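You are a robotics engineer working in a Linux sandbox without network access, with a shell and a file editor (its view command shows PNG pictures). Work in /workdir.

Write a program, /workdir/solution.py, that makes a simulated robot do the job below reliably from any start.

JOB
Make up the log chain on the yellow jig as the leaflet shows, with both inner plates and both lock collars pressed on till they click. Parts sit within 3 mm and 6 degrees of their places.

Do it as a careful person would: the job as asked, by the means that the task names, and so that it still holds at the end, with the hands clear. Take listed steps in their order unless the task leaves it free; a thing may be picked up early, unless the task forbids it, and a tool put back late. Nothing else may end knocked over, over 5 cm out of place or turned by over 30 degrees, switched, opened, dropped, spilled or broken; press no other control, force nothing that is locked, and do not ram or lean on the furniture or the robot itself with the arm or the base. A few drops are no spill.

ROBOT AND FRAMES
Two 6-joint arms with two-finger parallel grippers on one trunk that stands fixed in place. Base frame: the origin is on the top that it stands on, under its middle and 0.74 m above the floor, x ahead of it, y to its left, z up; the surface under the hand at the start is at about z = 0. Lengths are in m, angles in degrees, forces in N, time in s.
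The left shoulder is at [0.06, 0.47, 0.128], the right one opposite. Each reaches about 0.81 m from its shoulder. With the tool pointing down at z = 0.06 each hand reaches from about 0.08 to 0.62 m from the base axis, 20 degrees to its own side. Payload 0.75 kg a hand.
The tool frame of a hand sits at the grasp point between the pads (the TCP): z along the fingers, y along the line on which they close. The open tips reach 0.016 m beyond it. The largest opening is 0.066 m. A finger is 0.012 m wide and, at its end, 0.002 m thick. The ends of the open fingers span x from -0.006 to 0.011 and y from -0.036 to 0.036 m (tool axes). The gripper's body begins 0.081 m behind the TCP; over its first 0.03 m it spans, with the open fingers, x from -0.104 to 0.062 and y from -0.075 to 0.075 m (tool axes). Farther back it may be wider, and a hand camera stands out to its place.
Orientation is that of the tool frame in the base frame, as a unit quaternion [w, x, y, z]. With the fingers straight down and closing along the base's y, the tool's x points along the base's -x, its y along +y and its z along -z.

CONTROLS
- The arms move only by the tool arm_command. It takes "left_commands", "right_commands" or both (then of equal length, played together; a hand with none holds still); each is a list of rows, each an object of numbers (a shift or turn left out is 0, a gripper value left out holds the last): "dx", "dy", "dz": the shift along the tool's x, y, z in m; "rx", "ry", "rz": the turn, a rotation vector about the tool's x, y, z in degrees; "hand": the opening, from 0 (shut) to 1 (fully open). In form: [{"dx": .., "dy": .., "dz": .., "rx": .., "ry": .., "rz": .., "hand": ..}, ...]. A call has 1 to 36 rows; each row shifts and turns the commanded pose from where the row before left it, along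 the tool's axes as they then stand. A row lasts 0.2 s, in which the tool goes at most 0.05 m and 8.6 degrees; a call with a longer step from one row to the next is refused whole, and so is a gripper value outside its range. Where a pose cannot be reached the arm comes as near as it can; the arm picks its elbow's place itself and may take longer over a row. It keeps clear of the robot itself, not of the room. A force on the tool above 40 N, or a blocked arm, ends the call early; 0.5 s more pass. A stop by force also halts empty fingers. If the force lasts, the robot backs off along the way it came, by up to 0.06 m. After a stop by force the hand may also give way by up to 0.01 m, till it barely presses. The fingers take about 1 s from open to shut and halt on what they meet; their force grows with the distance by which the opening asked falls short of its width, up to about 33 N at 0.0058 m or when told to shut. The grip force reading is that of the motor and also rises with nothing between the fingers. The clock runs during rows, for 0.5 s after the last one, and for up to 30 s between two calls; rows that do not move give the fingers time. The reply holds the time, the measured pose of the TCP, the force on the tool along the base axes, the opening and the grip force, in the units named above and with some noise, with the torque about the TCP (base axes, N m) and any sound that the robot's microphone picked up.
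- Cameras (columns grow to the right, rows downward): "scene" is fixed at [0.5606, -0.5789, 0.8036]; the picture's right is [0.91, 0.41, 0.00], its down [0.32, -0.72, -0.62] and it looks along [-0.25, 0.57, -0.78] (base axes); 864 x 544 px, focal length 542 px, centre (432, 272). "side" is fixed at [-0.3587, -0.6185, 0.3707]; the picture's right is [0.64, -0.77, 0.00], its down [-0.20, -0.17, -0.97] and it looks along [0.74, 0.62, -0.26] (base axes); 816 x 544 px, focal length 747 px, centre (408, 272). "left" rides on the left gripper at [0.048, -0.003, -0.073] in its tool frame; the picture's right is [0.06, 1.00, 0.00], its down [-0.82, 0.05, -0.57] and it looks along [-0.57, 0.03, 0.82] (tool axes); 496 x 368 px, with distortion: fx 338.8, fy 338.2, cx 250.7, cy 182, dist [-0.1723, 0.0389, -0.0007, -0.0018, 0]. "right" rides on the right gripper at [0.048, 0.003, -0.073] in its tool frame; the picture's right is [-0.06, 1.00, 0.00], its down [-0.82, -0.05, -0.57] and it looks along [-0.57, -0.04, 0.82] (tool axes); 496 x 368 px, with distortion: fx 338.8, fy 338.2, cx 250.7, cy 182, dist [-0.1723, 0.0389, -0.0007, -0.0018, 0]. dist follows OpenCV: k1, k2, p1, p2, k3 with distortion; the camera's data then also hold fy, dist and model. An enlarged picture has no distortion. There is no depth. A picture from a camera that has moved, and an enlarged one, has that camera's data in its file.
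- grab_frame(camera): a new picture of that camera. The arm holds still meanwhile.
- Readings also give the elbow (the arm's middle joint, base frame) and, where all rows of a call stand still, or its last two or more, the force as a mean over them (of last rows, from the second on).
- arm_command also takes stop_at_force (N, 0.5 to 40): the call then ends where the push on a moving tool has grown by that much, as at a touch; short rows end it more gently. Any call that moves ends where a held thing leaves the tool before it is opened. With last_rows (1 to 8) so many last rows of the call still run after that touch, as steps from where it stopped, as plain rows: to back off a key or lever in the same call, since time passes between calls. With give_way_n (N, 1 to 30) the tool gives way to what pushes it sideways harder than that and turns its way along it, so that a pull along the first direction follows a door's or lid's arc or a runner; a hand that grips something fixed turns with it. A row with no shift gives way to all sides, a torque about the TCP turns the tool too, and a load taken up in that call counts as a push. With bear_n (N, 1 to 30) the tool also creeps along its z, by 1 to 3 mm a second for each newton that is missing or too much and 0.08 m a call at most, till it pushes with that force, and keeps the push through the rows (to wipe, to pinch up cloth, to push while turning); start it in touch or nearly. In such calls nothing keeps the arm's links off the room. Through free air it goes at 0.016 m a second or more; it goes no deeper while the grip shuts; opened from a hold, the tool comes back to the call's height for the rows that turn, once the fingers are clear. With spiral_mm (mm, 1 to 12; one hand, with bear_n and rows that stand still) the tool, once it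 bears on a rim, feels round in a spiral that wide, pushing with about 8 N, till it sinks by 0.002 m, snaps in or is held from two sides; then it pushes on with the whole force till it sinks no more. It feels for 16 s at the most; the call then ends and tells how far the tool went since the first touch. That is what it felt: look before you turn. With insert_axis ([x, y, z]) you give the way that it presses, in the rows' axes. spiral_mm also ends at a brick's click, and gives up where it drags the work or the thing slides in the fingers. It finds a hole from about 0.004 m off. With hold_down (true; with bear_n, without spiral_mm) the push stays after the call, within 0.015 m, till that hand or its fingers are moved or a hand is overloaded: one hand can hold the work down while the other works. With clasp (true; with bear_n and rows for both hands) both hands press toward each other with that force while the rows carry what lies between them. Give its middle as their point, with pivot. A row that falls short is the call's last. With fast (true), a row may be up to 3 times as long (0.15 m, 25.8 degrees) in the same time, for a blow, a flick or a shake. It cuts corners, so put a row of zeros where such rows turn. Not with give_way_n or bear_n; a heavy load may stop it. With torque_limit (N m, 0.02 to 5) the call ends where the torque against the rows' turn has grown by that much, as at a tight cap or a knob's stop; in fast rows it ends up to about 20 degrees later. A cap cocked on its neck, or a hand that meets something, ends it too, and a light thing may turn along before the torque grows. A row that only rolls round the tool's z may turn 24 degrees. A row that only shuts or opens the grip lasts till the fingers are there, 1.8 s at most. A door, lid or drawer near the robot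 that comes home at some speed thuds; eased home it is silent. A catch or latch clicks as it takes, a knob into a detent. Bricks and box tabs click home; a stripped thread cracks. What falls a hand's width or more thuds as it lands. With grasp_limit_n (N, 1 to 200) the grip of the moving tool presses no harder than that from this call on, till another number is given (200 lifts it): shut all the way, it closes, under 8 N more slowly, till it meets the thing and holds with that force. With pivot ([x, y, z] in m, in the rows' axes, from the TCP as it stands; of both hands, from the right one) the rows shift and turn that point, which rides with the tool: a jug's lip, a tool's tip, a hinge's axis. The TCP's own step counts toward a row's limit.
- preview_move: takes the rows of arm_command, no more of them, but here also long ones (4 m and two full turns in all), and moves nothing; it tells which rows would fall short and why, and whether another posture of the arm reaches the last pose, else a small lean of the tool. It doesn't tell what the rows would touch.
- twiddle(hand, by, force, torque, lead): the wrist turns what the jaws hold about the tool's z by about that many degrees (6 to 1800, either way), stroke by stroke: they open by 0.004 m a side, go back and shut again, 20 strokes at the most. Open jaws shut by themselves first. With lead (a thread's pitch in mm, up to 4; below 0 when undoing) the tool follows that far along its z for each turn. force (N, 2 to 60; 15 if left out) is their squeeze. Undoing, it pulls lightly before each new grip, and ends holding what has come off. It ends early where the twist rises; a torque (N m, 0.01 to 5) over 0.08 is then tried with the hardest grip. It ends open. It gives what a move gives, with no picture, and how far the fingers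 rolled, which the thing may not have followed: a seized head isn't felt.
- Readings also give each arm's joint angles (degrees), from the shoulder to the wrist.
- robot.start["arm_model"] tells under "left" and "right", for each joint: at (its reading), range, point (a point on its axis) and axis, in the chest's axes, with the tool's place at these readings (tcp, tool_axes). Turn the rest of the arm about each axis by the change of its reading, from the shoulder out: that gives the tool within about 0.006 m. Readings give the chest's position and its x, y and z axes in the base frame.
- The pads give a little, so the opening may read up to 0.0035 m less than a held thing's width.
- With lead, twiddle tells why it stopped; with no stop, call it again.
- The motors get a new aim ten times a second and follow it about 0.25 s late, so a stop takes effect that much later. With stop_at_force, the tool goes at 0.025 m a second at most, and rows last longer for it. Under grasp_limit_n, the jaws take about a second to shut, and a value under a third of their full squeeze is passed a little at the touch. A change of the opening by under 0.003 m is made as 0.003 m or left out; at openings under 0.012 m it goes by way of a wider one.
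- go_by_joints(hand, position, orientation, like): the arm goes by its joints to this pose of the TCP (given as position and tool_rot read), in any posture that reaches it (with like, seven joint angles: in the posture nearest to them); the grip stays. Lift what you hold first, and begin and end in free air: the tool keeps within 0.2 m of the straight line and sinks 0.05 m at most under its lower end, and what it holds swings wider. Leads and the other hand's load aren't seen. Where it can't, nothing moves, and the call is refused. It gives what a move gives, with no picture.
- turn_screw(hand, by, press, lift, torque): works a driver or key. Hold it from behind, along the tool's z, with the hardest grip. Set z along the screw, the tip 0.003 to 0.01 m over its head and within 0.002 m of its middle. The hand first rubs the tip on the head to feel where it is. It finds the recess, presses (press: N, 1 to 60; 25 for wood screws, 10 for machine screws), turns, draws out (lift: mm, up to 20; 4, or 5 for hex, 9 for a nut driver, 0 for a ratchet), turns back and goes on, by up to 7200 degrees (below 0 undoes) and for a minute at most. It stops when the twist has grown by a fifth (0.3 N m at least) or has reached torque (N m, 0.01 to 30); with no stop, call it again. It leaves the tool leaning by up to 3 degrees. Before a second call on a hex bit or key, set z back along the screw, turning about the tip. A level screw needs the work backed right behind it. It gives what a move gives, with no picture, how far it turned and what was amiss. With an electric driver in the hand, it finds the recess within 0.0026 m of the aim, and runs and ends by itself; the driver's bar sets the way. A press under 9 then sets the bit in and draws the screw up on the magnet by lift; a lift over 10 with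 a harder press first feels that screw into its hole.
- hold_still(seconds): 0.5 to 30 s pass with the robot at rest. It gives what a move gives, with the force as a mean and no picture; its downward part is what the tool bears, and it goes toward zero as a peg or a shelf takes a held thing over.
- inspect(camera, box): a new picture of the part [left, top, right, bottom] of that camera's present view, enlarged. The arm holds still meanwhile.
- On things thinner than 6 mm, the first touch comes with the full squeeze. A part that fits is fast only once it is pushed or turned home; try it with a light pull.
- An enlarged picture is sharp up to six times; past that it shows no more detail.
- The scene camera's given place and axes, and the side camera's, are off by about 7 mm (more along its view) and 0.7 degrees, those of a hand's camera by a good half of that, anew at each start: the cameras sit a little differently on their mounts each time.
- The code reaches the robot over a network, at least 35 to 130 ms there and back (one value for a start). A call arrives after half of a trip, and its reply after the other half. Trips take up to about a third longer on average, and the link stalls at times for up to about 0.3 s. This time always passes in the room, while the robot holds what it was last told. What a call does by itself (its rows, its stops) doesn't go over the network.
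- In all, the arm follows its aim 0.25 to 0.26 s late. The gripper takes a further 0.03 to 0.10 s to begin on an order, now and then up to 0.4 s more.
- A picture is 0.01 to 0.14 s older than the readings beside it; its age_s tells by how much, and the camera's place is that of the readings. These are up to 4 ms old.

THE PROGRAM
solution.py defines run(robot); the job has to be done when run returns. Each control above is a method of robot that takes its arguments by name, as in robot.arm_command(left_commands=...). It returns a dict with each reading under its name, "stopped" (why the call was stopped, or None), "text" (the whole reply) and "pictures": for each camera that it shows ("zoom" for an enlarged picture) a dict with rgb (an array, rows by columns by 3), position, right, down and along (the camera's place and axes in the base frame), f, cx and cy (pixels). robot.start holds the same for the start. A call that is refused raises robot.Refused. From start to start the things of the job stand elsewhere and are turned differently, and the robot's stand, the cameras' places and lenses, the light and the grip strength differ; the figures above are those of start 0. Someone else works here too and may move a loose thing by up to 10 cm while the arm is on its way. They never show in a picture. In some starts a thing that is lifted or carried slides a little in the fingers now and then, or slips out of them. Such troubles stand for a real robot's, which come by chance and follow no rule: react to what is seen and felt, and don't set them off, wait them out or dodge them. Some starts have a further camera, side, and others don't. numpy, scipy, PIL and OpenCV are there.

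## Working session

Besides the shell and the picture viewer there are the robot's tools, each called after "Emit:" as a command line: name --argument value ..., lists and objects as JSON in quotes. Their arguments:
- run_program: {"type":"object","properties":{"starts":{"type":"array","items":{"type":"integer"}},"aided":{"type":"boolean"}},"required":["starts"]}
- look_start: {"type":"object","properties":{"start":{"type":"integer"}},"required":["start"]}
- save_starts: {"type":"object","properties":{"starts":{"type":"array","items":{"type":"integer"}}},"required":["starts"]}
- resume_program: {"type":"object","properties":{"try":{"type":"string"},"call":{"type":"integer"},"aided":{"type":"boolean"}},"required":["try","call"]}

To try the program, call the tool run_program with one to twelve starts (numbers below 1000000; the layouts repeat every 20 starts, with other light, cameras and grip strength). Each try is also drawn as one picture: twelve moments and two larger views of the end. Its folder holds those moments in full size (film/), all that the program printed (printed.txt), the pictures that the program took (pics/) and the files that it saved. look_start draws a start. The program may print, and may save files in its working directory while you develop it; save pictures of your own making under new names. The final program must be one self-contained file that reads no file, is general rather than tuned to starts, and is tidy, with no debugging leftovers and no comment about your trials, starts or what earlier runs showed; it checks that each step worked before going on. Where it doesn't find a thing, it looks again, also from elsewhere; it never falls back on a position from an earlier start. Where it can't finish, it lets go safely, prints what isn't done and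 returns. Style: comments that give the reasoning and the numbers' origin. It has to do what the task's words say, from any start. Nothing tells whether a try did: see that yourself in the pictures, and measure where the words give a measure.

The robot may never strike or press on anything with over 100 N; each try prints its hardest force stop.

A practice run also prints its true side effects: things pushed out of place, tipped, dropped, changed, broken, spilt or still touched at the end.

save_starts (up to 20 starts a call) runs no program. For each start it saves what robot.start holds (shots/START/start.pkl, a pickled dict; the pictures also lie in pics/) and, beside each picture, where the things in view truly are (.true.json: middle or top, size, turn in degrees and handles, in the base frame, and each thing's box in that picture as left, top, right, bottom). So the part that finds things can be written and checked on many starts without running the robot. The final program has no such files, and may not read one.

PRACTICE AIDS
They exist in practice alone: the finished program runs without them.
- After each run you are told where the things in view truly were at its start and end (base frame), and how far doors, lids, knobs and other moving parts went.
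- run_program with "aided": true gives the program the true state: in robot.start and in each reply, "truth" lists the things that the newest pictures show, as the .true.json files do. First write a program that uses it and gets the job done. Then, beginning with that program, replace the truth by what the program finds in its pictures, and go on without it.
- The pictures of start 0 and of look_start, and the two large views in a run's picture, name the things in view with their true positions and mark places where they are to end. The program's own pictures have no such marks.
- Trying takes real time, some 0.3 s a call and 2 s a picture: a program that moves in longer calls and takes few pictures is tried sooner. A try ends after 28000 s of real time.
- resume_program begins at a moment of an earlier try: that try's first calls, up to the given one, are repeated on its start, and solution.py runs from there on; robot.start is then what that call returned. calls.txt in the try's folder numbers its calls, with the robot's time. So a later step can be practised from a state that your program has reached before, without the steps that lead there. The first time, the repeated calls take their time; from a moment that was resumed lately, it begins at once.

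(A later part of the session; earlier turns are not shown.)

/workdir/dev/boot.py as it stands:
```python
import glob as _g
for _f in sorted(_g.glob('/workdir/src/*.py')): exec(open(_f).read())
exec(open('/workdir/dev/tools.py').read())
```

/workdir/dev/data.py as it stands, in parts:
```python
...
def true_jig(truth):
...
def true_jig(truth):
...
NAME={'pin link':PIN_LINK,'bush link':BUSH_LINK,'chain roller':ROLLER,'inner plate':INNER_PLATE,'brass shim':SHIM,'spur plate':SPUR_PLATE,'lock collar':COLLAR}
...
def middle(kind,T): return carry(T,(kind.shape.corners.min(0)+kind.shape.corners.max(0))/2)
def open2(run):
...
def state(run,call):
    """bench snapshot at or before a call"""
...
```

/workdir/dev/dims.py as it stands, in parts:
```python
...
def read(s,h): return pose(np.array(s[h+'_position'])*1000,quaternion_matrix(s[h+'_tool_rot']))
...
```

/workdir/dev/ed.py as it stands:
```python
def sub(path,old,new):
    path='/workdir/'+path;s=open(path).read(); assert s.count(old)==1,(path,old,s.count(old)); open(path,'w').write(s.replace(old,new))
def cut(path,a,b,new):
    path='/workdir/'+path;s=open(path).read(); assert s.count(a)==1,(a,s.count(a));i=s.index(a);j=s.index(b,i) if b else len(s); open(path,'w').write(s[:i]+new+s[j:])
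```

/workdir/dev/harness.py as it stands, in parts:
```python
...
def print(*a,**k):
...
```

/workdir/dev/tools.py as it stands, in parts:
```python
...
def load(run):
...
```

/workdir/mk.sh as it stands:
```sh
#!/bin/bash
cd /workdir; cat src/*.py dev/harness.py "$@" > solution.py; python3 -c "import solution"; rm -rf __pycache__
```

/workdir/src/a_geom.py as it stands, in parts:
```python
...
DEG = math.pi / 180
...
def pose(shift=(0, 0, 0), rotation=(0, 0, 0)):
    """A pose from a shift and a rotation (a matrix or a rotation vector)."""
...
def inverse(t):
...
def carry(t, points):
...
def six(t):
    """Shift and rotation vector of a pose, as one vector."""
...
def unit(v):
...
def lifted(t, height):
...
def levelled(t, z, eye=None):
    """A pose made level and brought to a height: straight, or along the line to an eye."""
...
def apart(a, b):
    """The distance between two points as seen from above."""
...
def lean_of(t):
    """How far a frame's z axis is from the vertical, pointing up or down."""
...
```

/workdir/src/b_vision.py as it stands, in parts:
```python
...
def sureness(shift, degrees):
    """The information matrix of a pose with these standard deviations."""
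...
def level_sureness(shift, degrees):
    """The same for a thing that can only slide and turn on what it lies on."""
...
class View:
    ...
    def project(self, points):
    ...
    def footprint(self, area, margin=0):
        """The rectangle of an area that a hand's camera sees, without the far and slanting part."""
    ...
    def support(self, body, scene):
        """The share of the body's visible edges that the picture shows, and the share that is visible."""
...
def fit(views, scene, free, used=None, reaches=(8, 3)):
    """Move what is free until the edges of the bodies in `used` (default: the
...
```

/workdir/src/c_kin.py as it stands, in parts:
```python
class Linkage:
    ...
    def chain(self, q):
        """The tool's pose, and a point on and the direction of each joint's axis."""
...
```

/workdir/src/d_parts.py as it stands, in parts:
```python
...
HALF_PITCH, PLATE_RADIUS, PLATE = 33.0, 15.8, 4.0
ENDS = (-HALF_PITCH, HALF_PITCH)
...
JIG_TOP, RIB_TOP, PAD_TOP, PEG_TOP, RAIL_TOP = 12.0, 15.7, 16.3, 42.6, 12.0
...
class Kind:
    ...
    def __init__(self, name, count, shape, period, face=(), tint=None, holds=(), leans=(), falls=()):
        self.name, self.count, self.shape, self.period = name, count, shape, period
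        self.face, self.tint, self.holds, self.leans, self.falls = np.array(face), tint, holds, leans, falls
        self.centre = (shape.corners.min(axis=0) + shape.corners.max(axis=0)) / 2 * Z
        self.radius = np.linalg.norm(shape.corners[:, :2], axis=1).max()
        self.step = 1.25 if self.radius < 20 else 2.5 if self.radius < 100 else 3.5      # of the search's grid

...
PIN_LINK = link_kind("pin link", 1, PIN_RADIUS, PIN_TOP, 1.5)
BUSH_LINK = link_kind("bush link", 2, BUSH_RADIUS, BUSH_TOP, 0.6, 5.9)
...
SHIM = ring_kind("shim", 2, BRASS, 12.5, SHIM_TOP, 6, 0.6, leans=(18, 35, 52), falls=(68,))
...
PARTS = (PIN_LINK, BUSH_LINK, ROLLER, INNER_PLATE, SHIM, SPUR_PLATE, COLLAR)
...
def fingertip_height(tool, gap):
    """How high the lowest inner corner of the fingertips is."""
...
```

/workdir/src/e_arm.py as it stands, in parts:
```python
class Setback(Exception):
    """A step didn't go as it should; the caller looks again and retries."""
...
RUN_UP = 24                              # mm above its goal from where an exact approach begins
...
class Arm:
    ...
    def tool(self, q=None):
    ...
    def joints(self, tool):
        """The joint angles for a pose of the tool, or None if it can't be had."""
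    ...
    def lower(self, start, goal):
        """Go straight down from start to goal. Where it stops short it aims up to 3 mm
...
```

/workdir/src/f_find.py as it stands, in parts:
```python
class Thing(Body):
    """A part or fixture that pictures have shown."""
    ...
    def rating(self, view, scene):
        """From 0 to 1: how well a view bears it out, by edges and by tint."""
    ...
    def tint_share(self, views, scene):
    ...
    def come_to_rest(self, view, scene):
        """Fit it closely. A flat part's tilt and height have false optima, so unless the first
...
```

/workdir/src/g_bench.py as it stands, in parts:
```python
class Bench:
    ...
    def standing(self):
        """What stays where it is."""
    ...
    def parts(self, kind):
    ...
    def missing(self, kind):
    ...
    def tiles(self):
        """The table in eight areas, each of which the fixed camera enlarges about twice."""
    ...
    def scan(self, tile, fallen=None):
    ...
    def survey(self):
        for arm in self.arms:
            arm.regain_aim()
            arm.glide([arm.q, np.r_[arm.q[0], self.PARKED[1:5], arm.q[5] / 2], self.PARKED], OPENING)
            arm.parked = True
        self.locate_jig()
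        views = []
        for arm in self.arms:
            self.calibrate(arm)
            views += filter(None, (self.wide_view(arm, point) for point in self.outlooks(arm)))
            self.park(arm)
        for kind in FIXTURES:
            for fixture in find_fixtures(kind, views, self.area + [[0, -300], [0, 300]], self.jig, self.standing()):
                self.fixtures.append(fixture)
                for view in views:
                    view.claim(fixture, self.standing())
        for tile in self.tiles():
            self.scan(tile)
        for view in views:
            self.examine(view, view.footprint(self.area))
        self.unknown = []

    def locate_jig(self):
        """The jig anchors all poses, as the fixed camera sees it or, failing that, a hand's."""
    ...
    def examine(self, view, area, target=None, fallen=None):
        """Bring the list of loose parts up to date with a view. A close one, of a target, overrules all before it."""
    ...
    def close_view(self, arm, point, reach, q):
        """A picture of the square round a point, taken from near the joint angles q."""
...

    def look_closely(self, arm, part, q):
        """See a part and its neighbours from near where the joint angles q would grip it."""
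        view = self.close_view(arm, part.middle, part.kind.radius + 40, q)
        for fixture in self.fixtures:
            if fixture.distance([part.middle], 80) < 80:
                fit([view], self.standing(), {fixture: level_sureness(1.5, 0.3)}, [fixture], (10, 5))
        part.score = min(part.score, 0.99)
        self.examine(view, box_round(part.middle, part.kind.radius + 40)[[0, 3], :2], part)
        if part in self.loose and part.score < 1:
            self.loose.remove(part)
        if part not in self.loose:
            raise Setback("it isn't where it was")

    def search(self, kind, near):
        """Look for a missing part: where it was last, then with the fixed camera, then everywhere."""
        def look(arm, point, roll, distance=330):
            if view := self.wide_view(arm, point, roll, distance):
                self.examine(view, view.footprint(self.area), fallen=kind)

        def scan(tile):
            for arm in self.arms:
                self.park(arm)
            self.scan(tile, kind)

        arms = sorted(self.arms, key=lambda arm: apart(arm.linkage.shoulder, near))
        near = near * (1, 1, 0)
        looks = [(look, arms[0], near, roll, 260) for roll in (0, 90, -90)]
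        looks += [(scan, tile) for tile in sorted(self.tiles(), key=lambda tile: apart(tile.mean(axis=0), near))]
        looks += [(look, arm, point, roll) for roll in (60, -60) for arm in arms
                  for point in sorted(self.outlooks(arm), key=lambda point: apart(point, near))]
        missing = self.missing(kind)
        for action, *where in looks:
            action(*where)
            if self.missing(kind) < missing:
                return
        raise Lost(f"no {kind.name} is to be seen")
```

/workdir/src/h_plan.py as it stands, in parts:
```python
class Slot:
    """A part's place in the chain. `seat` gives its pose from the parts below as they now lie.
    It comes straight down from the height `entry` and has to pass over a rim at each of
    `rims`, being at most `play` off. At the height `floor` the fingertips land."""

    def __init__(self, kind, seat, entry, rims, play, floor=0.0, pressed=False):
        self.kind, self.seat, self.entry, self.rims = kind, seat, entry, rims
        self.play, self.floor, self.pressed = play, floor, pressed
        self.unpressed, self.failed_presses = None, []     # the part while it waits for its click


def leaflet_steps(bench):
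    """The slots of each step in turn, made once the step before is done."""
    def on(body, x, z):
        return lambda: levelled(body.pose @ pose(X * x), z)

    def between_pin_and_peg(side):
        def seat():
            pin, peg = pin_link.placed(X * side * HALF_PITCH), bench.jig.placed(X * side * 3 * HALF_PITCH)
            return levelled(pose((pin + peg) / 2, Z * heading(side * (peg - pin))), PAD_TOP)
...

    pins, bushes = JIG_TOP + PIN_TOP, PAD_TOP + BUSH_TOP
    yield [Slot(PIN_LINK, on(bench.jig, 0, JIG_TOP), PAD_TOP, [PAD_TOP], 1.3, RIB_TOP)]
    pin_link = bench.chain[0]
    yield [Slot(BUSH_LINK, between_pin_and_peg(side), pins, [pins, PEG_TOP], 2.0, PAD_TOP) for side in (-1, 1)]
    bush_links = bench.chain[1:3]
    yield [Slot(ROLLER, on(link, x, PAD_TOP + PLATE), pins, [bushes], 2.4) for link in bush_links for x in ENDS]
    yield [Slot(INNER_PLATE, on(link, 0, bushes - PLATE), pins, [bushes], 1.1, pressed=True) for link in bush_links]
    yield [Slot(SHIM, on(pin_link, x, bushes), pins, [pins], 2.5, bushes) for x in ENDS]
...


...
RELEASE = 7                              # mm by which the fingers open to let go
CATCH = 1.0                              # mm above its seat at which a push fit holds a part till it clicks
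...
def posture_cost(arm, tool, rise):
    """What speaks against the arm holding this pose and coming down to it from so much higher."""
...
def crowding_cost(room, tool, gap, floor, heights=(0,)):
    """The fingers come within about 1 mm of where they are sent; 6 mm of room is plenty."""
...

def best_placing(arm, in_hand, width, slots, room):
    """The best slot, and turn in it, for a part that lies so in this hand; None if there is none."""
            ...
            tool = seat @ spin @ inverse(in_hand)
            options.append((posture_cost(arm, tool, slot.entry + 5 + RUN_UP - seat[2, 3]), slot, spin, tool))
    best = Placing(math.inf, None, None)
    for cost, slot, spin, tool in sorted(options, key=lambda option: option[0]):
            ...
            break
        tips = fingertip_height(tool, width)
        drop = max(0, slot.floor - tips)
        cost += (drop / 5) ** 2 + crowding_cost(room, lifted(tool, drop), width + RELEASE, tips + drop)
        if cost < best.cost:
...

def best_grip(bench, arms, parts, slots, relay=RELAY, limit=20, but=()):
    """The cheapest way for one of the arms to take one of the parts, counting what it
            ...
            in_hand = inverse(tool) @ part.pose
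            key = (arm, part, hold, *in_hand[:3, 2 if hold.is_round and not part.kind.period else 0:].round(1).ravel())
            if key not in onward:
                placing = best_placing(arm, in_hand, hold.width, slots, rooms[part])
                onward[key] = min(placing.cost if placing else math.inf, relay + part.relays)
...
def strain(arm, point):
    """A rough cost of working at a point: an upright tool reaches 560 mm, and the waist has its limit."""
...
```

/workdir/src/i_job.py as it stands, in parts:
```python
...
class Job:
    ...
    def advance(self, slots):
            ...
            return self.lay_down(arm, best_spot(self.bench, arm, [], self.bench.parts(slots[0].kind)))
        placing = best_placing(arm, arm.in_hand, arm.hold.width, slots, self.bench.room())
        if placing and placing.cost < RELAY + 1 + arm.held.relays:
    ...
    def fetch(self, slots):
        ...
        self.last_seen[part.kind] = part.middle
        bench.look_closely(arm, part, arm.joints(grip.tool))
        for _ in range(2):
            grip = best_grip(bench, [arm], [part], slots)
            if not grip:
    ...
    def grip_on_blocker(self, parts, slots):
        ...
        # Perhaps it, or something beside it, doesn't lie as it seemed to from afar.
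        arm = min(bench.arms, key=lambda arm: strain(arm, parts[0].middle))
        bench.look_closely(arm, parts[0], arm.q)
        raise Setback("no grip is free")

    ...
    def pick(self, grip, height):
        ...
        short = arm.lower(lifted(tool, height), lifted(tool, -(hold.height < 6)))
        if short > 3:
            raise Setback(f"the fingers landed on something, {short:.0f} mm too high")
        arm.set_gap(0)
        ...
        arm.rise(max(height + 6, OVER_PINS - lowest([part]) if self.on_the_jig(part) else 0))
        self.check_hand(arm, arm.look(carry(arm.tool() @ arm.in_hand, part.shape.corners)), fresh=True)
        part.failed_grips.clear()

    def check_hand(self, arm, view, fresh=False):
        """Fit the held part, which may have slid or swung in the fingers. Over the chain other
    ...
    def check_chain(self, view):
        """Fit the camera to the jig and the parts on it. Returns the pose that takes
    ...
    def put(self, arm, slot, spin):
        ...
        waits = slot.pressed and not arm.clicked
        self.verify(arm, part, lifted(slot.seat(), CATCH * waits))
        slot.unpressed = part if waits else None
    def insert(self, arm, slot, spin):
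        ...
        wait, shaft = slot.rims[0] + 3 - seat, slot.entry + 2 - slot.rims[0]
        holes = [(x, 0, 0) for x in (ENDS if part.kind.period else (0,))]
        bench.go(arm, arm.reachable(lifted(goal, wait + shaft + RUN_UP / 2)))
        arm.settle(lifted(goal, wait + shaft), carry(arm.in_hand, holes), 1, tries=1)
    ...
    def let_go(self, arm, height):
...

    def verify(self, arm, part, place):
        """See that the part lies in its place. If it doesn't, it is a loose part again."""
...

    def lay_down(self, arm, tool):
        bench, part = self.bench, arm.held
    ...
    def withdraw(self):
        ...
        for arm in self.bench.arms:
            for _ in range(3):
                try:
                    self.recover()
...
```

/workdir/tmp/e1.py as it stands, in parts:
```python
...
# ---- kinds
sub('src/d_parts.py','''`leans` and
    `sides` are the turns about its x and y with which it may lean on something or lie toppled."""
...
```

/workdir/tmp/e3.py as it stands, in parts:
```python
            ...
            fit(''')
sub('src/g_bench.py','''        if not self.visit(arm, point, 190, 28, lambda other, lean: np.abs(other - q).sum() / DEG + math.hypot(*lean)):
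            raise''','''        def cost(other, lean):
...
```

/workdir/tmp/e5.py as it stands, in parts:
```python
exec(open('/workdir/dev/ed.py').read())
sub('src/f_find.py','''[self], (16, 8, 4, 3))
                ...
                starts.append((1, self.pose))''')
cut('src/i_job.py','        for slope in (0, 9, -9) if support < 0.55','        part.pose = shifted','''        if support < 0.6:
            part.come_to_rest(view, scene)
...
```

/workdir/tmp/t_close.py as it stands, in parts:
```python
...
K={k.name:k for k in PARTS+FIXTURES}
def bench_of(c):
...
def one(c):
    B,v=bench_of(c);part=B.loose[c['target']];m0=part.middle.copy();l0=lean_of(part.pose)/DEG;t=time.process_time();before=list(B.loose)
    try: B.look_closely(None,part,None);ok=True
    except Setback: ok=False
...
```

```bash
cd /workdir && cat > tmp/mk_ver.py <<'E'
exec(open('/workdir/dev/boot.py').read());exec(open('dev/data.py').read())
out=[];K={k.name:k for k in PARTS}
for run in sys.argv[2:]:
    log,notes,V,jig=open2(run);tr=open(run+'/trace.txt').read().split('\n')
    if not any(r.get('truth') for _,_,r in log): continue
    tj=true_jig(log[0][2]['truth']);toB=jig.pose@inverse(tj);kind=None
    for l in tr:
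        if '=== advance' in l: kind=K[l.split('advance ')[1].rsplit(' ',1)[0]]
        if ' placing (' in l: seat=np.array(eval(l.split('array(')[1].split(')')[0]))
        if '  verify ' not in l: continue
        c=int(l.split()[0]);v=V[c];n=[n for n in notes if n[0]==c and n[1]=='chain'][0]
        class B: pass
        B.jig=jig;B.chain=[Thing(K[k],p) for k,p in n[3]]
        for slots in leaflet_steps(B):
            if slots[0].kind is kind: break
        slot=min(slots,key=lambda s:apart(s.seat()[:3,3],seat))
        T=[(carry(toB,np.array(t['centre'])*1000),t['tilt'],t['yaw']) for t in log[c][2].get('truth',[]) if NAME.get(t['name']) is kind]
        T=min(T,key=lambda T:apart(T[0],seat),default=None)
        pic=dict(log[c][2]['pictures']['zoom']);pic['rgb']=cv2.imencode('.png',pic['rgb'])[1]
        gap=[m[5] for m in notes if m[0]==c and m[1]=='look'][0]
        out.append(dict(run=run[5:],call=c,pic=pic,pose=n[2],table=v.table,tool=n[2]@inverse(v.pose)@v.blinds[0].pose,gap=gap,jig=jig.pose,fix=[],chain=n[3],loose=[],kind=kind.name,seat=slot.seat(),pressed=slot.pressed,truth=T,line=l))
pickle.dump(out,open(sys.argv[1],'wb'));print(len(out))
E
OPENBLAS_NUM_THREADS=1 python3 tmp/mk_ver.py tmp/ver1.pkl runs/017_* runs/018_*
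cat > tmp/t_ver.py <<'E'
import sys
src=open('/workdir/tmp/t_close.py').read().split("def one")[0];exec(src)
def one(c):
    B,view=bench_of(c);kind=K[c['kind']];place=lifted(c['seat'],CATCH*c['pressed']);part=Thing(kind,place);sc=B.standing();res=[]
    for height in (0,4,9,18,26):
        part.pose=lifted(place,height);fit([view],sc,{part:sureness([1,1,2],[3,3,2])},[part],(12,6,4));res.append((part.rating(view,sc),part.pose))
    best,found=0.35,None
    for r,p in res:
        if r>best+0.05: best,found=r,p
    s=''
    if best<0.7:
        part.pose=found if found is not None else place;part.come_to_rest(view,sc);r=part.rating(view,sc)
        if r>best+0.1: best,found=r,part.pose;s='MULTI'
    if found is None: return c['kind'],None,f"{c['run']}:{c['call']} {c['kind']} none {c['truth']}"
    top=Z*kind.face[0,2]
    holes=np.array([(x,0,top[2]) for x in (ENDS if kind.period else (0,))]);P=carry(found,holes);Q=carry(place,holes)
    ray=view.eye-P;Pl=P+ray*((Q-P)[:,2:]/ray[:,2:]);lat=np.linalg.norm((Pl-Q)[:,:2],axis=1).max();dz=(P-Q)[:,2].max()
    tz=c['truth'][0][2]-middle(kind,c['seat'])[2] if c['truth'] else np.nan
    return c['kind'],(best,lat,dz,lean_of(found)/DEG,tz),f"{c['run']}:{c['call']} {c['kind']} r{best:.2f} lat {lat:.1f} dz {dz:.1f} lean {lean_of(found)/DEG:.1f} true dz {tz:.0f} tilt {c['truth'] and c['truth'][1]} {s} slant {math.degrees(math.acos(unit(ray[0])[2])):.0f}"
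C=pickle.load(open(sys.argv[1],'rb'))
import multiprocessing as mp
with mp.Pool(2) as P: R=P.map(one,C,4)
for k in PARTS:
    A=np.array([r[1] for r in R if r[0]==k.name and r[1]]);print(k.name,len(A),'pct 10/50/90 rating',np.percentile(A[:,0],(10,50,90)),'lat',np.percentile(A[:,1],(10,50,90)),'dz',np.percentile(A[:,2],(10,50,90)),'lean',np.percentile(A[:,3],(10,50,90)))
    for r in R:
        if r[0]==k.name and (not r[1] or r[1][0]<0.55 or r[1][1]>(1.4 if k is PIN_LINK else 1) or abs(r[1][2])>2 or r[1][3]>3 or abs(r[1][4])>1.6 or 'MULTI' in r[2]): print('    ',r[2])
E
OPENBLAS_NUM_THREADS=1 python3 tmp/t_ver.py tmp/ver1.pkl
```

```text
195
pin link 18 pct 10/50/90 rating [0.74 0.78 0.81] lat [0.57 1.19 1.8 ] dz [0.45 0.65 1.98] lean [0.11 0.17 3.56]
     018_start19:106 pin link r0.78 lat 4.5 dz 3.9 lean 2.5 true dz 3 tilt 2  slant 17
     018_start3:102 pin link r0.70 lat 1.7 dz 1.8 lean 6.2 true dz 2 tilt 6  slant 2
     018_start7:103 pin link r0.78 lat 1.5 dz 0.6 lean 0.1 true dz 1 tilt 0  slant 16
     018_start8:103 pin link r0.74 lat 2.0 dz 2.4 lean 6.1 true dz 2 tilt 6  slant 16
bush link 32 pct 10/50/90 rating [0.59 0.63 0.69] lat [0.36 0.56 0.83] dz [0.09 0.79 1.47] lean [0.14 0.48 1.13]
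     018_start11:172 bush link r0.64 lat 0.6 dz 2.8 lean 0.6 true dz -1 tilt 0  slant 21
     018_start19:133 bush link r0.62 lat 1.4 dz 1.4 lean 1.2 true dz 0 tilt 1  slant 16
     018_start19:273 bush link r0.64 lat 2.5 dz 2.4 lean 0.7 true dz -1 tilt 0  slant 14
     018_start3:194 bush link r0.59 lat 1.3 dz 1.1 lean 0.9 true dz -1 tilt 0  slant 36
roller 64 pct 10/50/90 rating [0.69 0.77 0.82] lat [0.16 0.41 0.8 ] dz [-2.2  -1.4  -0.87] lean [0.26 0.81 1.27]
     017_start1:188 roller r0.76 lat 0.8 dz -2.3 lean 1.0 true dz -1 tilt 0  slant 29
     017_start1:212 roller r0.75 lat 1.2 dz -0.9 lean 0.1 true dz -1 tilt 0  slant 29
     017_start2:201 roller r0.82 lat 0.6 dz -2.5 lean 0.9 true dz -1 tilt 0  slant 29
     017_start6:282 roller r0.62 lat 0.2 dz -0.9 lean 3.8 true dz -1 tilt 0  slant 13
     017_start6:322 roller r0.79 lat 0.5 dz -2.0 lean 1.0 true dz -1 tilt 0  slant 30
     018_start10:275 roller r0.78 lat 0.9 dz -2.1 lean 1.0 true dz -1 tilt 0  slant 28
     018_start11:230 roller r0.74 lat 0.6 dz -2.4 lean 1.0 true dz -1 tilt 0  slant 29
     018_start17:256 roller r0.81 lat 0.8 dz -2.4 lean 0.9 true dz -1 tilt 0  slant 28
     018_start18:265 roller r0.79 lat 1.0 dz -1.4 lean 1.0 true dz -1 tilt 0  slant 4
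     018_start3:245 roller r0.81 lat 0.3 dz -2.0 lean 0.8 true dz -1 tilt 0  slant 30
     018_start4:245 roller r0.76 lat 1.1 dz -0.7 lean 0.3 true dz -1 tilt 0  slant 29
     018_start4:293 roller r0.66 lat 0.1 dz -2.9 lean 0.8 true dz -1 tilt 0  slant 12
     018_start4:319 roller r0.63 lat 0.4 dz -0.7 lean 4.3 true dz -1 tilt 0  slant 12
     018_start5:213 roller r0.78 lat 0.7 dz -2.1 lean 1.1 true dz -1 tilt 0  slant 30
     018_start7:233 roller r0.69 lat 1.0 dz -3.3 lean 1.2 true dz -1 tilt 0  slant 14
     018_start8:280 roller r0.77 lat 0.7 dz -2.2 lean 2.0 true dz -1 tilt 0  slant 12
inner plate 31 pct 10/50/90 rating [0.6  0.7  0.76] lat [0.23 0.59 1.04] dz [-0.28  0.77  2.25] lean [0.48 1.01 1.63]
     017_start0:374 inner plate r0.66 lat 1.1 dz -0.4 lean 0.7 true dz -0 tilt 0  slant 28
     017_start1:313 inner plate r0.71 lat 1.0 dz -0.1 lean 0.7 true dz -0 tilt 0  slant 37
     017_start1:376 inner plate r0.76 lat 0.3 dz 2.3 lean 1.4 true dz 1 tilt 180  slant 18
     018_start11:371 inner plate r0.69 lat 0.4 dz 2.8 lean 1.7 true dz 1 tilt 0  slant 18
     018_start14:404 inner plate r0.69 lat 0.7 dz 2.9 lean 1.8 true dz 1 tilt 0  slant 18
     018_start15:420 inner plate r0.76 lat 0.5 dz 2.0 lean 1.4 true dz 1 tilt 0  slant 19
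     018_start17:429 inner plate r0.76 lat 0.3 dz 2.2 lean 1.3 true dz 1 tilt 0  slant 18
     018_start18:292 inner plate r0.55 lat 0.2 dz 0.1 lean 0.6 true dz 1 tilt 0  slant 36
     018_start3:420 inner plate r0.78 lat 1.6 dz 1.6 lean 1.9 true dz 4 tilt 0  slant 17
     018_start5:324 inner plate r0.49 lat 2.3 dz 1.1 lean 0.9 true dz 2 tilt 14  slant 4
shim 22 pct 10/50/90 rating [0.66 0.69 0.78] lat [0.15 0.39 0.6 ] dz [-0.68 -0.4   0.35] lean [0.59 1.03 1.77]
     018_start14:468 shim none (array([302.48, 126.26,  52.  ]), 0, 159.0)
     018_start17:483 shim none (array([383.25,  81.58,  13.  ]), 180, 119.0)
spur plate 11 pct 10/50/90 rating [0.59 0.69 0.78] lat [0.52 0.77 1.23] dz [-0.62  0.24  1.26] lean [0.26 0.86 3.2 ]
     018_start14:490 spur plate r0.78 lat 1.2 dz -0.7 lean 0.2 true dz -0 tilt 0  slant 52
     018_start15:529 spur plate r0.75 lat 1.5 dz 10.3 lean 8.5 true dz 7 tilt 11  slant 4
     018_start17:560 spur plate none (array([302.79,  34.37,  11.  ]), 18, -83.0)
     018_start18:453 spur plate r0.58 lat 0.9 dz 1.3 lean 3.2 true dz -0 tilt 0  slant 3
lock collar 14 pct 10/50/90 rating [0.63 0.71 0.8 ] lat [0.15 0.27 0.46] dz [-0.85 -0.65 -0.28] lean [0.27 0.45 0.73]
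```

```bash
cd /workdir && grep -E "^468 " runs/018_start14/trace.txt | cut -c1-150; OPENBLAS_NUM_THREADS=1 python3 tmp/v1.py runs/018_start14 468 490 && echo ok
```

```text
468 838s  chain 0.51 [0.73 0.79 0.55] drift [-0.02  0.76  1.14] [-0.11 -0.07 -0.01]
468 838s  verify 0.55 [-0.25  0.41 -0.36] [ 0.38 -0.59 -0.1 ]
468 838s === advance spur plate 1
468 838s grip 3.50 right [ 431. -145.    8.] lean 20 partlean 0 gap 65.60 tips 3.02 q [ 33.  38.  84.  21.  46. -65.] cpu 0.05
ok
```

View /workdir/tmp/a.png

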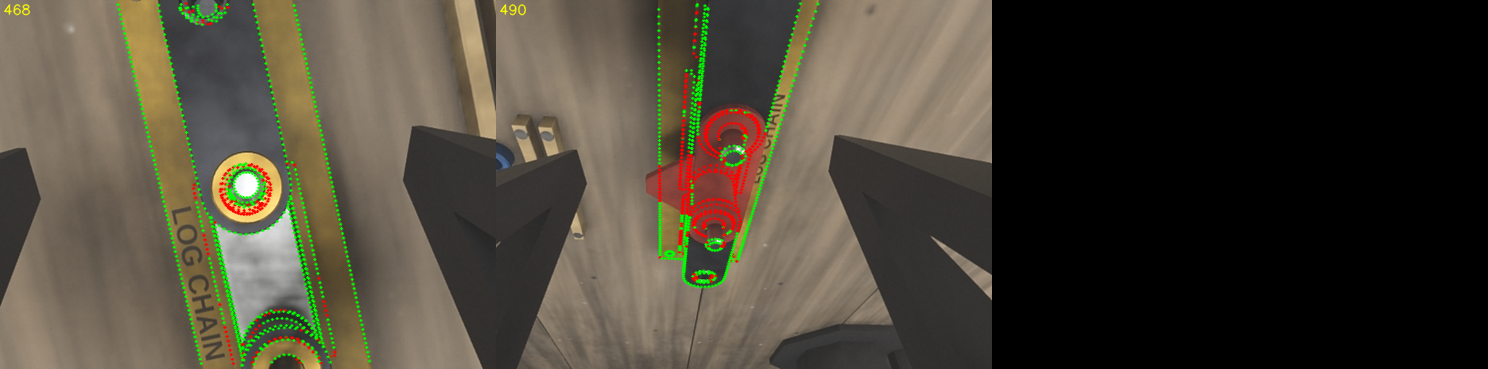

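```bash
cd /workdir && cat > tmp/d_ver.py <<'E'
import sys
src=open('/workdir/tmp/t_close.py').read().split("def one")[0];exec(src)
C=pickle.load(open('tmp/ver1.pkl','rb'))
c=[c for c in C if f"{c['run']}:{c['call']}"=='018_start14:468'][0];B,v=bench_of(c);print(c['seat'][:3,3],c['truth'],c['line'])
part=Thing(SHIM,c['seat']);sc=B.standing();fit([v],sc,{part:sureness([1,1,2],[3,3,2])},[part],(12,6,4));print(part.middle,v.support(part,sc),part.tint_share([v],sc))
E
OPENBLAS_NUM_THREADS=1 python3 tmp/d_ver.py; awk '$1>=425 && $1<=468' runs/018_start14/trace.txt | grep -E "placing|===|!!!|verify" | cut -c1-120
```

```text
[302.13 126.07  51.3 ] (array([302.48, 126.26,  52.  ]), 0, 159.0) 468 838s  verify 0.55 [-0.25  0.41 -0.36] [ 0.38 -0.59 -0.1 ]
[302.36 126.72  47.36] (0.7664520285342139, np.float64(0.08021390374331551)) 1.0
425 761s placing (np.float64(0.01), array([303.,  60.,  51.]))
438 781s  verify 0.67 [ 0.05 -0.32 -0.58] [ 0.91 -0.49 -0.22]
438 781s === advance shim 1
453 810s placing (np.float64(2.34), array([302., 126.,  51.]))
468 838s  verify 0.55 [-0.25  0.41 -0.36] [ 0.38 -0.59 -0.1 ]
468 838s === advance spur plate 1
```

```bash
cd /workdir && cat > tmp/e6.py <<'E'
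exec(open('/workdir/dev/ed.py').read())
# ---- slots
cut('src/h_plan.py','class Slot:','def leaflet_steps','''class Slot:
    """A part's place in the chain. `seat` gives its pose from the parts below as they now lie.
    It comes straight down from the height `entry` and has to pass over a rim at each of
    `rims`, being at most `play` off; `lead` is the hole that meets its rim first, if one does.
    At the height `floor` the fingertips land. Once there, a picture should show it no more than
    `aside` off and `aslant` tilted: about twice what pictures make of parts that are home."""

    def __init__(self, kind, seat, entry, rims, play, floor=0.0, lead=None, pressed=False, aside=2.5, aslant=6 * DEG):
        self.kind, self.seat, self.entry, self.rims = kind, seat, entry, rims
        self.play, self.floor, self.lead, self.pressed = play, floor, lead, pressed
        self.aside, self.aslant = aside, aslant
        self.unpressed, self.failed_presses = None, []     # the part while it waits for its click


''')
sub('src/h_plan.py','''[PAD_TOP], 1.3, RIB_TOP)]''','''[PAD_TOP], 1.3, RIB_TOP, aslant=1.2 * DEG)]''')
sub('src/h_plan.py','''    yield [Slot(BUSH_LINK, between_pin_and_peg(side), pins, [pins, PEG_TOP], 2.0, PAD_TOP) for side in (-1, 1)]''',
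'''    yield [Slot(BUSH_LINK, between_pin_and_peg(side), pins, [pins, PEG_TOP], 2.0, PAD_TOP, -side * HALF_PITCH * X)
           for side in (-1, 1)]''')
sub('src/h_plan.py','''[bushes], 1.1, pressed=True) for''','''[bushes], 1.1, pressed=True, aside=1.5) for''')
sub('src/h_plan.py','''            options.append((posture_cost(arm, tool, slot.entry + 5 + RUN_UP - seat[2, 3]), slot, spin, tool))
''','''            cost = posture_cost(arm, tool, slot.entry + 5 + RUN_UP - seat[2, 3])
            if slot.lead is not None:
                # A touch far from the fingertips tips the part in them, most easily round the line between them.
                lever = carry(inverse(tool) @ seat, slot.lead) - carry(in_hand, hold.top)
                cost += math.hypot(lever[0] / 14, lever[1] / 30)
            options.append((cost, slot, spin, tool))
''')
sub('src/h_plan.py','def best_placing(arm, in_hand, width, slots, room):','def best_placing(arm, in_hand, hold, slots, room):')
sub('src/h_plan.py','''        tips = fingertip_height(tool, width)
''','''        tips = fingertip_height(tool, hold.width)
''')
sub('src/h_plan.py','''cost += (drop / 5) ** 2 + crowding_cost(room, lifted(tool, drop), width + RELEASE, tips + drop)''','''cost += (drop / 4) ** 2 + crowding_cost(room, lifted(tool, drop), hold.width + RELEASE, tips + drop)''')
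sub('src/h_plan.py','best_placing(arm, in_hand, hold.width, slots','best_placing(arm, in_hand, hold, slots')
sub('src/i_job.py','best_placing(arm, arm.in_hand, arm.hold.width, slots','best_placing(arm, arm.in_hand, arm.hold, slots')
sub('src/h_plan.py','''*in_hand[:3, 2 if hold.is_round and not part.kind.period else 0:]''','''*in_hand[:3, 0 if part.kind.period else 2:]''')
sub('src/d_parts.py','''        self.step = 1.25 if''','''        self.holes = [(x, 0, 0) for x in (ENDS if period else (0,))]
        self.step = 1.25 if''')
sub('src/i_job.py','''        holes = [(x, 0, 0) for x in (ENDS if part.kind.period else (0,))]
''','''        holes = part.kind.holes
''')
# ---- verify
sub('src/i_job.py','self.verify(arm, part, lifted(slot.seat(), CATCH * waits))','self.verify(arm, part, slot, lifted(slot.seat(), CATCH * waits))')
cut('src/i_job.py','    def verify(','    def lay_down','''    def verify(self, arm, part, slot, place):
        """See that the part lies in its place. If it doesn't, it is a loose part again."""
        bench, scene = self.bench, self.bench.standing()
        self.last_seen[part.kind] = place[:3, 3]
        part.pose = place
        bench.loose.append(part)
        view = bench.close_view(arm, part.middle, part.kind.radius + 35, arm.q)
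        view.blinds.append(part)
        self.check_chain(view)
        view.blinds.pop()
        best, found = 0.3, place
        caught = [(height, sureness([1, 1, 2], [3, 3, 2])) for height in (0, 5, 10, 18, 26)]
        for height, prior in [(0, level_sureness(1, 2)), *caught]:
            part.pose = lifted(place, height)
            fit([view], scene, {part: prior}, [part], (12, 6, 4))
            if (rating := part.rating(view, scene)) > best + 0.05:
                best, found = rating, part.pose
        part.pose = found
        if best < 0.6:
            part.come_to_rest(view, scene)
            if (rating := part.rating(view, scene)) > best + 0.12:
                best, found = rating, part.pose
        part.pose = found
        self.verdict = best, six(inverse(place) @ found)
        if best < 0.42:
            bench.loose.remove(part)
            raise Setback("it isn't in its place")
        # One picture tells the height to about 2 mm; what has caught on a rim lies 4 mm high or more.
        level = levelled(found, place[2, 3], view.eye)
        aside = np.linalg.norm(carry(level, part.kind.holes) - carry(place, part.kind.holes), axis=1).max()
        if found[2, 3] - place[2, 3] > 3 or aside > slot.aside or lean_of(found) > slot.aslant:
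            raise Setback("it hasn't gone home")
        part.pose = level
        bench.loose.remove(part)
        bench.chain.append(part)

''')
# ---- pick
sub('src/i_job.py','''        if short > 3:
            raise''','''        if short > 3 and fingertip_height(inverse(part.pose) @ arm.tool(), hold.width) > hold.top[2] - 2.5:
            raise''')
sub('src/i_job.py','''        self.check_hand(arm, arm.look(carry(arm.tool() @ arm.in_hand, part.shape.corners)), fresh=True)
''','''        # Parts in the fingers rate 0.5 or more.
        if self.check_hand(arm, arm.look(carry(arm.tool() @ arm.in_hand, part.shape.corners)), fresh=True) < 0.3:
            arm.lower(arm.tool(), lifted(tool, 1))
            self.let_go(arm, height)
            raise Setback("it isn't to be made out in the fingers")
''')
sub('src/i_job.py','''        for _ in range(2):
            grip = best_grip(bench, [arm], [part], slots)''','''        for _ in range(3):
            grip = best_grip(bench, [arm], [part], slots)''')
sub('src/i_job.py','''        arm = min(bench.arms, key=lambda arm: strain(arm, parts[0].middle))
        bench.look_closely(arm, parts[0], arm.q)
''','''        bench.look_closely(parts[0])
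''')
sub('src/i_job.py','bench.look_closely(arm, part, arm.joints(grip.tool))','bench.look_closely(part, arm, arm.joints(grip.tool))')
# ---- bench
sub('src/g_bench.py','''    def look_closely(self, arm, part, q):
        """See a part and its neighbours from near where the joint angles q would grip it."""
        view = self.close_view(arm, part.middle, part.kind.radius + 40, q)''','''    def look_closely(self, part, arm=None, q=None):
        """See a part and its neighbours, if possible from near where the joint angles q would grip it."""
        arm = arm or min(self.arms, key=lambda arm: strain(arm, part.middle))
        view = self.close_view(arm, part.middle, part.kind.radius + 40, arm.q if q is None else q)''')
cut('src/g_bench.py','        missing = self.missing(kind)\n','        raise Lost','''        missing, refuted = self.missing(kind), []
        for action, *where in looks:
            known = self.parts(kind)
            action(*where)
            # Among so many stances some fit by chance, so each find has to bear a close look.
            while suspects := [part for part in self.parts(kind) if part not in known]:
                known.append(part := suspects[0])
                if all(apart(part.middle, place) > 15 for place in refuted):
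                    with contextlib.suppress(Setback):
                        self.look_closely(part)
                        continue
                refuted.append(part.middle)
                self.loose = [other for other in self.loose if other is not part]
            if self.missing(kind) < missing:
                return
''')
sub('src/g_bench.py','''        self.locate_jig()
''','''        self.locate_jig()
        # Another job's washers and collars lie from 480 mm to the right of the jig on.
        self.area[0, 1] = max(self.area[0, 1], self.jig.pose[1, 3] - 440)
''')
sub('tmp/t_close.py','B.look_closely(None,part,None)','B.look_closely(part,1,1)')
E
python3 tmp/e6.py; ./mk.sh; grep -n "area" src/g_bench.py | head -30
```

```text
15:        self.area = np.array([[10, -480], [600, 480]], float)    # of the table, as far as the arms reach
83:        """The table in eight areas, each of which the fixed camera enlarges about twice."""
84:        xs, ys = np.linspace(*self.area[:, 0], 3), np.linspace(*self.area[:, 1], 5)
101:        self.area[0, 1] = max(self.area[0, 1], self.jig.pose[1, 3] - 440)
108:            for fixture in find_fixtures(kind, views, self.area + [[0, -300], [0, 300]], self.jig, self.standing()):
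115:            self.examine(view, view.footprint(self.area))
121:        self.scene.table = whole.table_colour(self.area)
147:                arm.table = view.table_colour(self.area)
160:    def examine(self, view, area, target=None, fallen=None):
165:        found = find_parts(view, area, known, scene, close, fallen)
167:            found = find_parts(view, area, known, scene, close, target.kind)
215:                self.examine(view, view.footprint(self.area), fallen=kind)
```

```bash
cd /workdir && cat > tmp/e7.py <<'E'
exec(open('/workdir/dev/ed.py').read())
old='''        # Another job's washers and collars lie from 480 mm to the right of the jig on.
        self.area[0, 1] = max(self.area[0, 1], self.jig.pose[1, 3] - 440)
'''
sub('src/g_bench.py',old,'')
sub('src/g_bench.py','''        for tile in self.tiles():
            self.scan(tile)
''',old+'''        for tile in self.tiles():
            self.scan(tile)
''')
E
python3 tmp/e7.py; cat > tmp/t_far.py <<'E'
import time
exec(open('/workdir/dev/boot.py').read());exec(open('dev/data.py').read())
K={k.name:k for k in PARTS}
def one(a):
    run,c,kind=a;log,notes,V,jig=open2('runs/'+run);B=state('runs/'+run,c);v=V[c];kind=K[kind];B.loose=[p for p in B.loose if p.kind is not kind];t=time.process_time()
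    B.area[0,1]=B.jig.pose[1,3]-440
    area=v.footprint(B.area) if v.side!='scene' else min(B.tiles(),key=lambda t:np.linalg.norm(v.project(np.r_[t.mean(0),0])-v.size/2))
    for a in B.arms: a.held=None
    B.examine(v,area,fallen=kind)
    return f"{run}:{c} {v.side} {[(p.middle.round().tolist(),round(lean_of(p.pose)/DEG),round(float(p.score),2)) for p in B.parts(kind)]} {time.process_time()-t:.1f}s"
J=[]
for a in sys.argv[1:]:
    r,cs,k=a.split(':');J+=[(r,int(c),k.replace('_',' ')) for c in cs.split(',')]
import multiprocessing as mp
with mp.Pool(2) as P: print('\n'.join(P.map(one,J,1)))
E
OPENBLAS_NUM_THREADS=1 python3 tmp/t_far.py 018_start8:434,436,438,440,441,449:spur_plate 018_start3:493:inner_plate 018_start5:403:inner_plate 018_start19:425:inner_plate 018_start11:409,417,431:shim
```

```text
018_start8:434 right [([500.0, -188.0, 9.0], 20, 0.62)] 4.0s
018_start8:436 right [([501.0, -189.0, 8.0], 20, 0.63)] 3.6s
018_start8:438 right [([499.0, -194.0, 24.0], 27, 0.45)] 4.3s
018_start8:440 scene [([502.0, -186.0, 6.0], 21, 0.7)] 2.2s
018_start8:441 scene [([497.0, -188.0, 12.0], 21, 0.68)] 2.3s
018_start8:449 right [([489.0, -186.0, 20.0], 22, 0.58)] 4.5s
018_start3:493 scene [([323.0, 131.0, 55.0], 0, 0.7)] 1.5s
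018_start5:403 scene [] 1.5s
018_start19:425 right [] 2.6s
018_start11:409 right [] 0.9s
018_start11:417 right [] 0.9s
018_start11:431 scene [] 1.2s
```

```bash
cd /workdir && ./mk.sh
```

```text
(no output)
```

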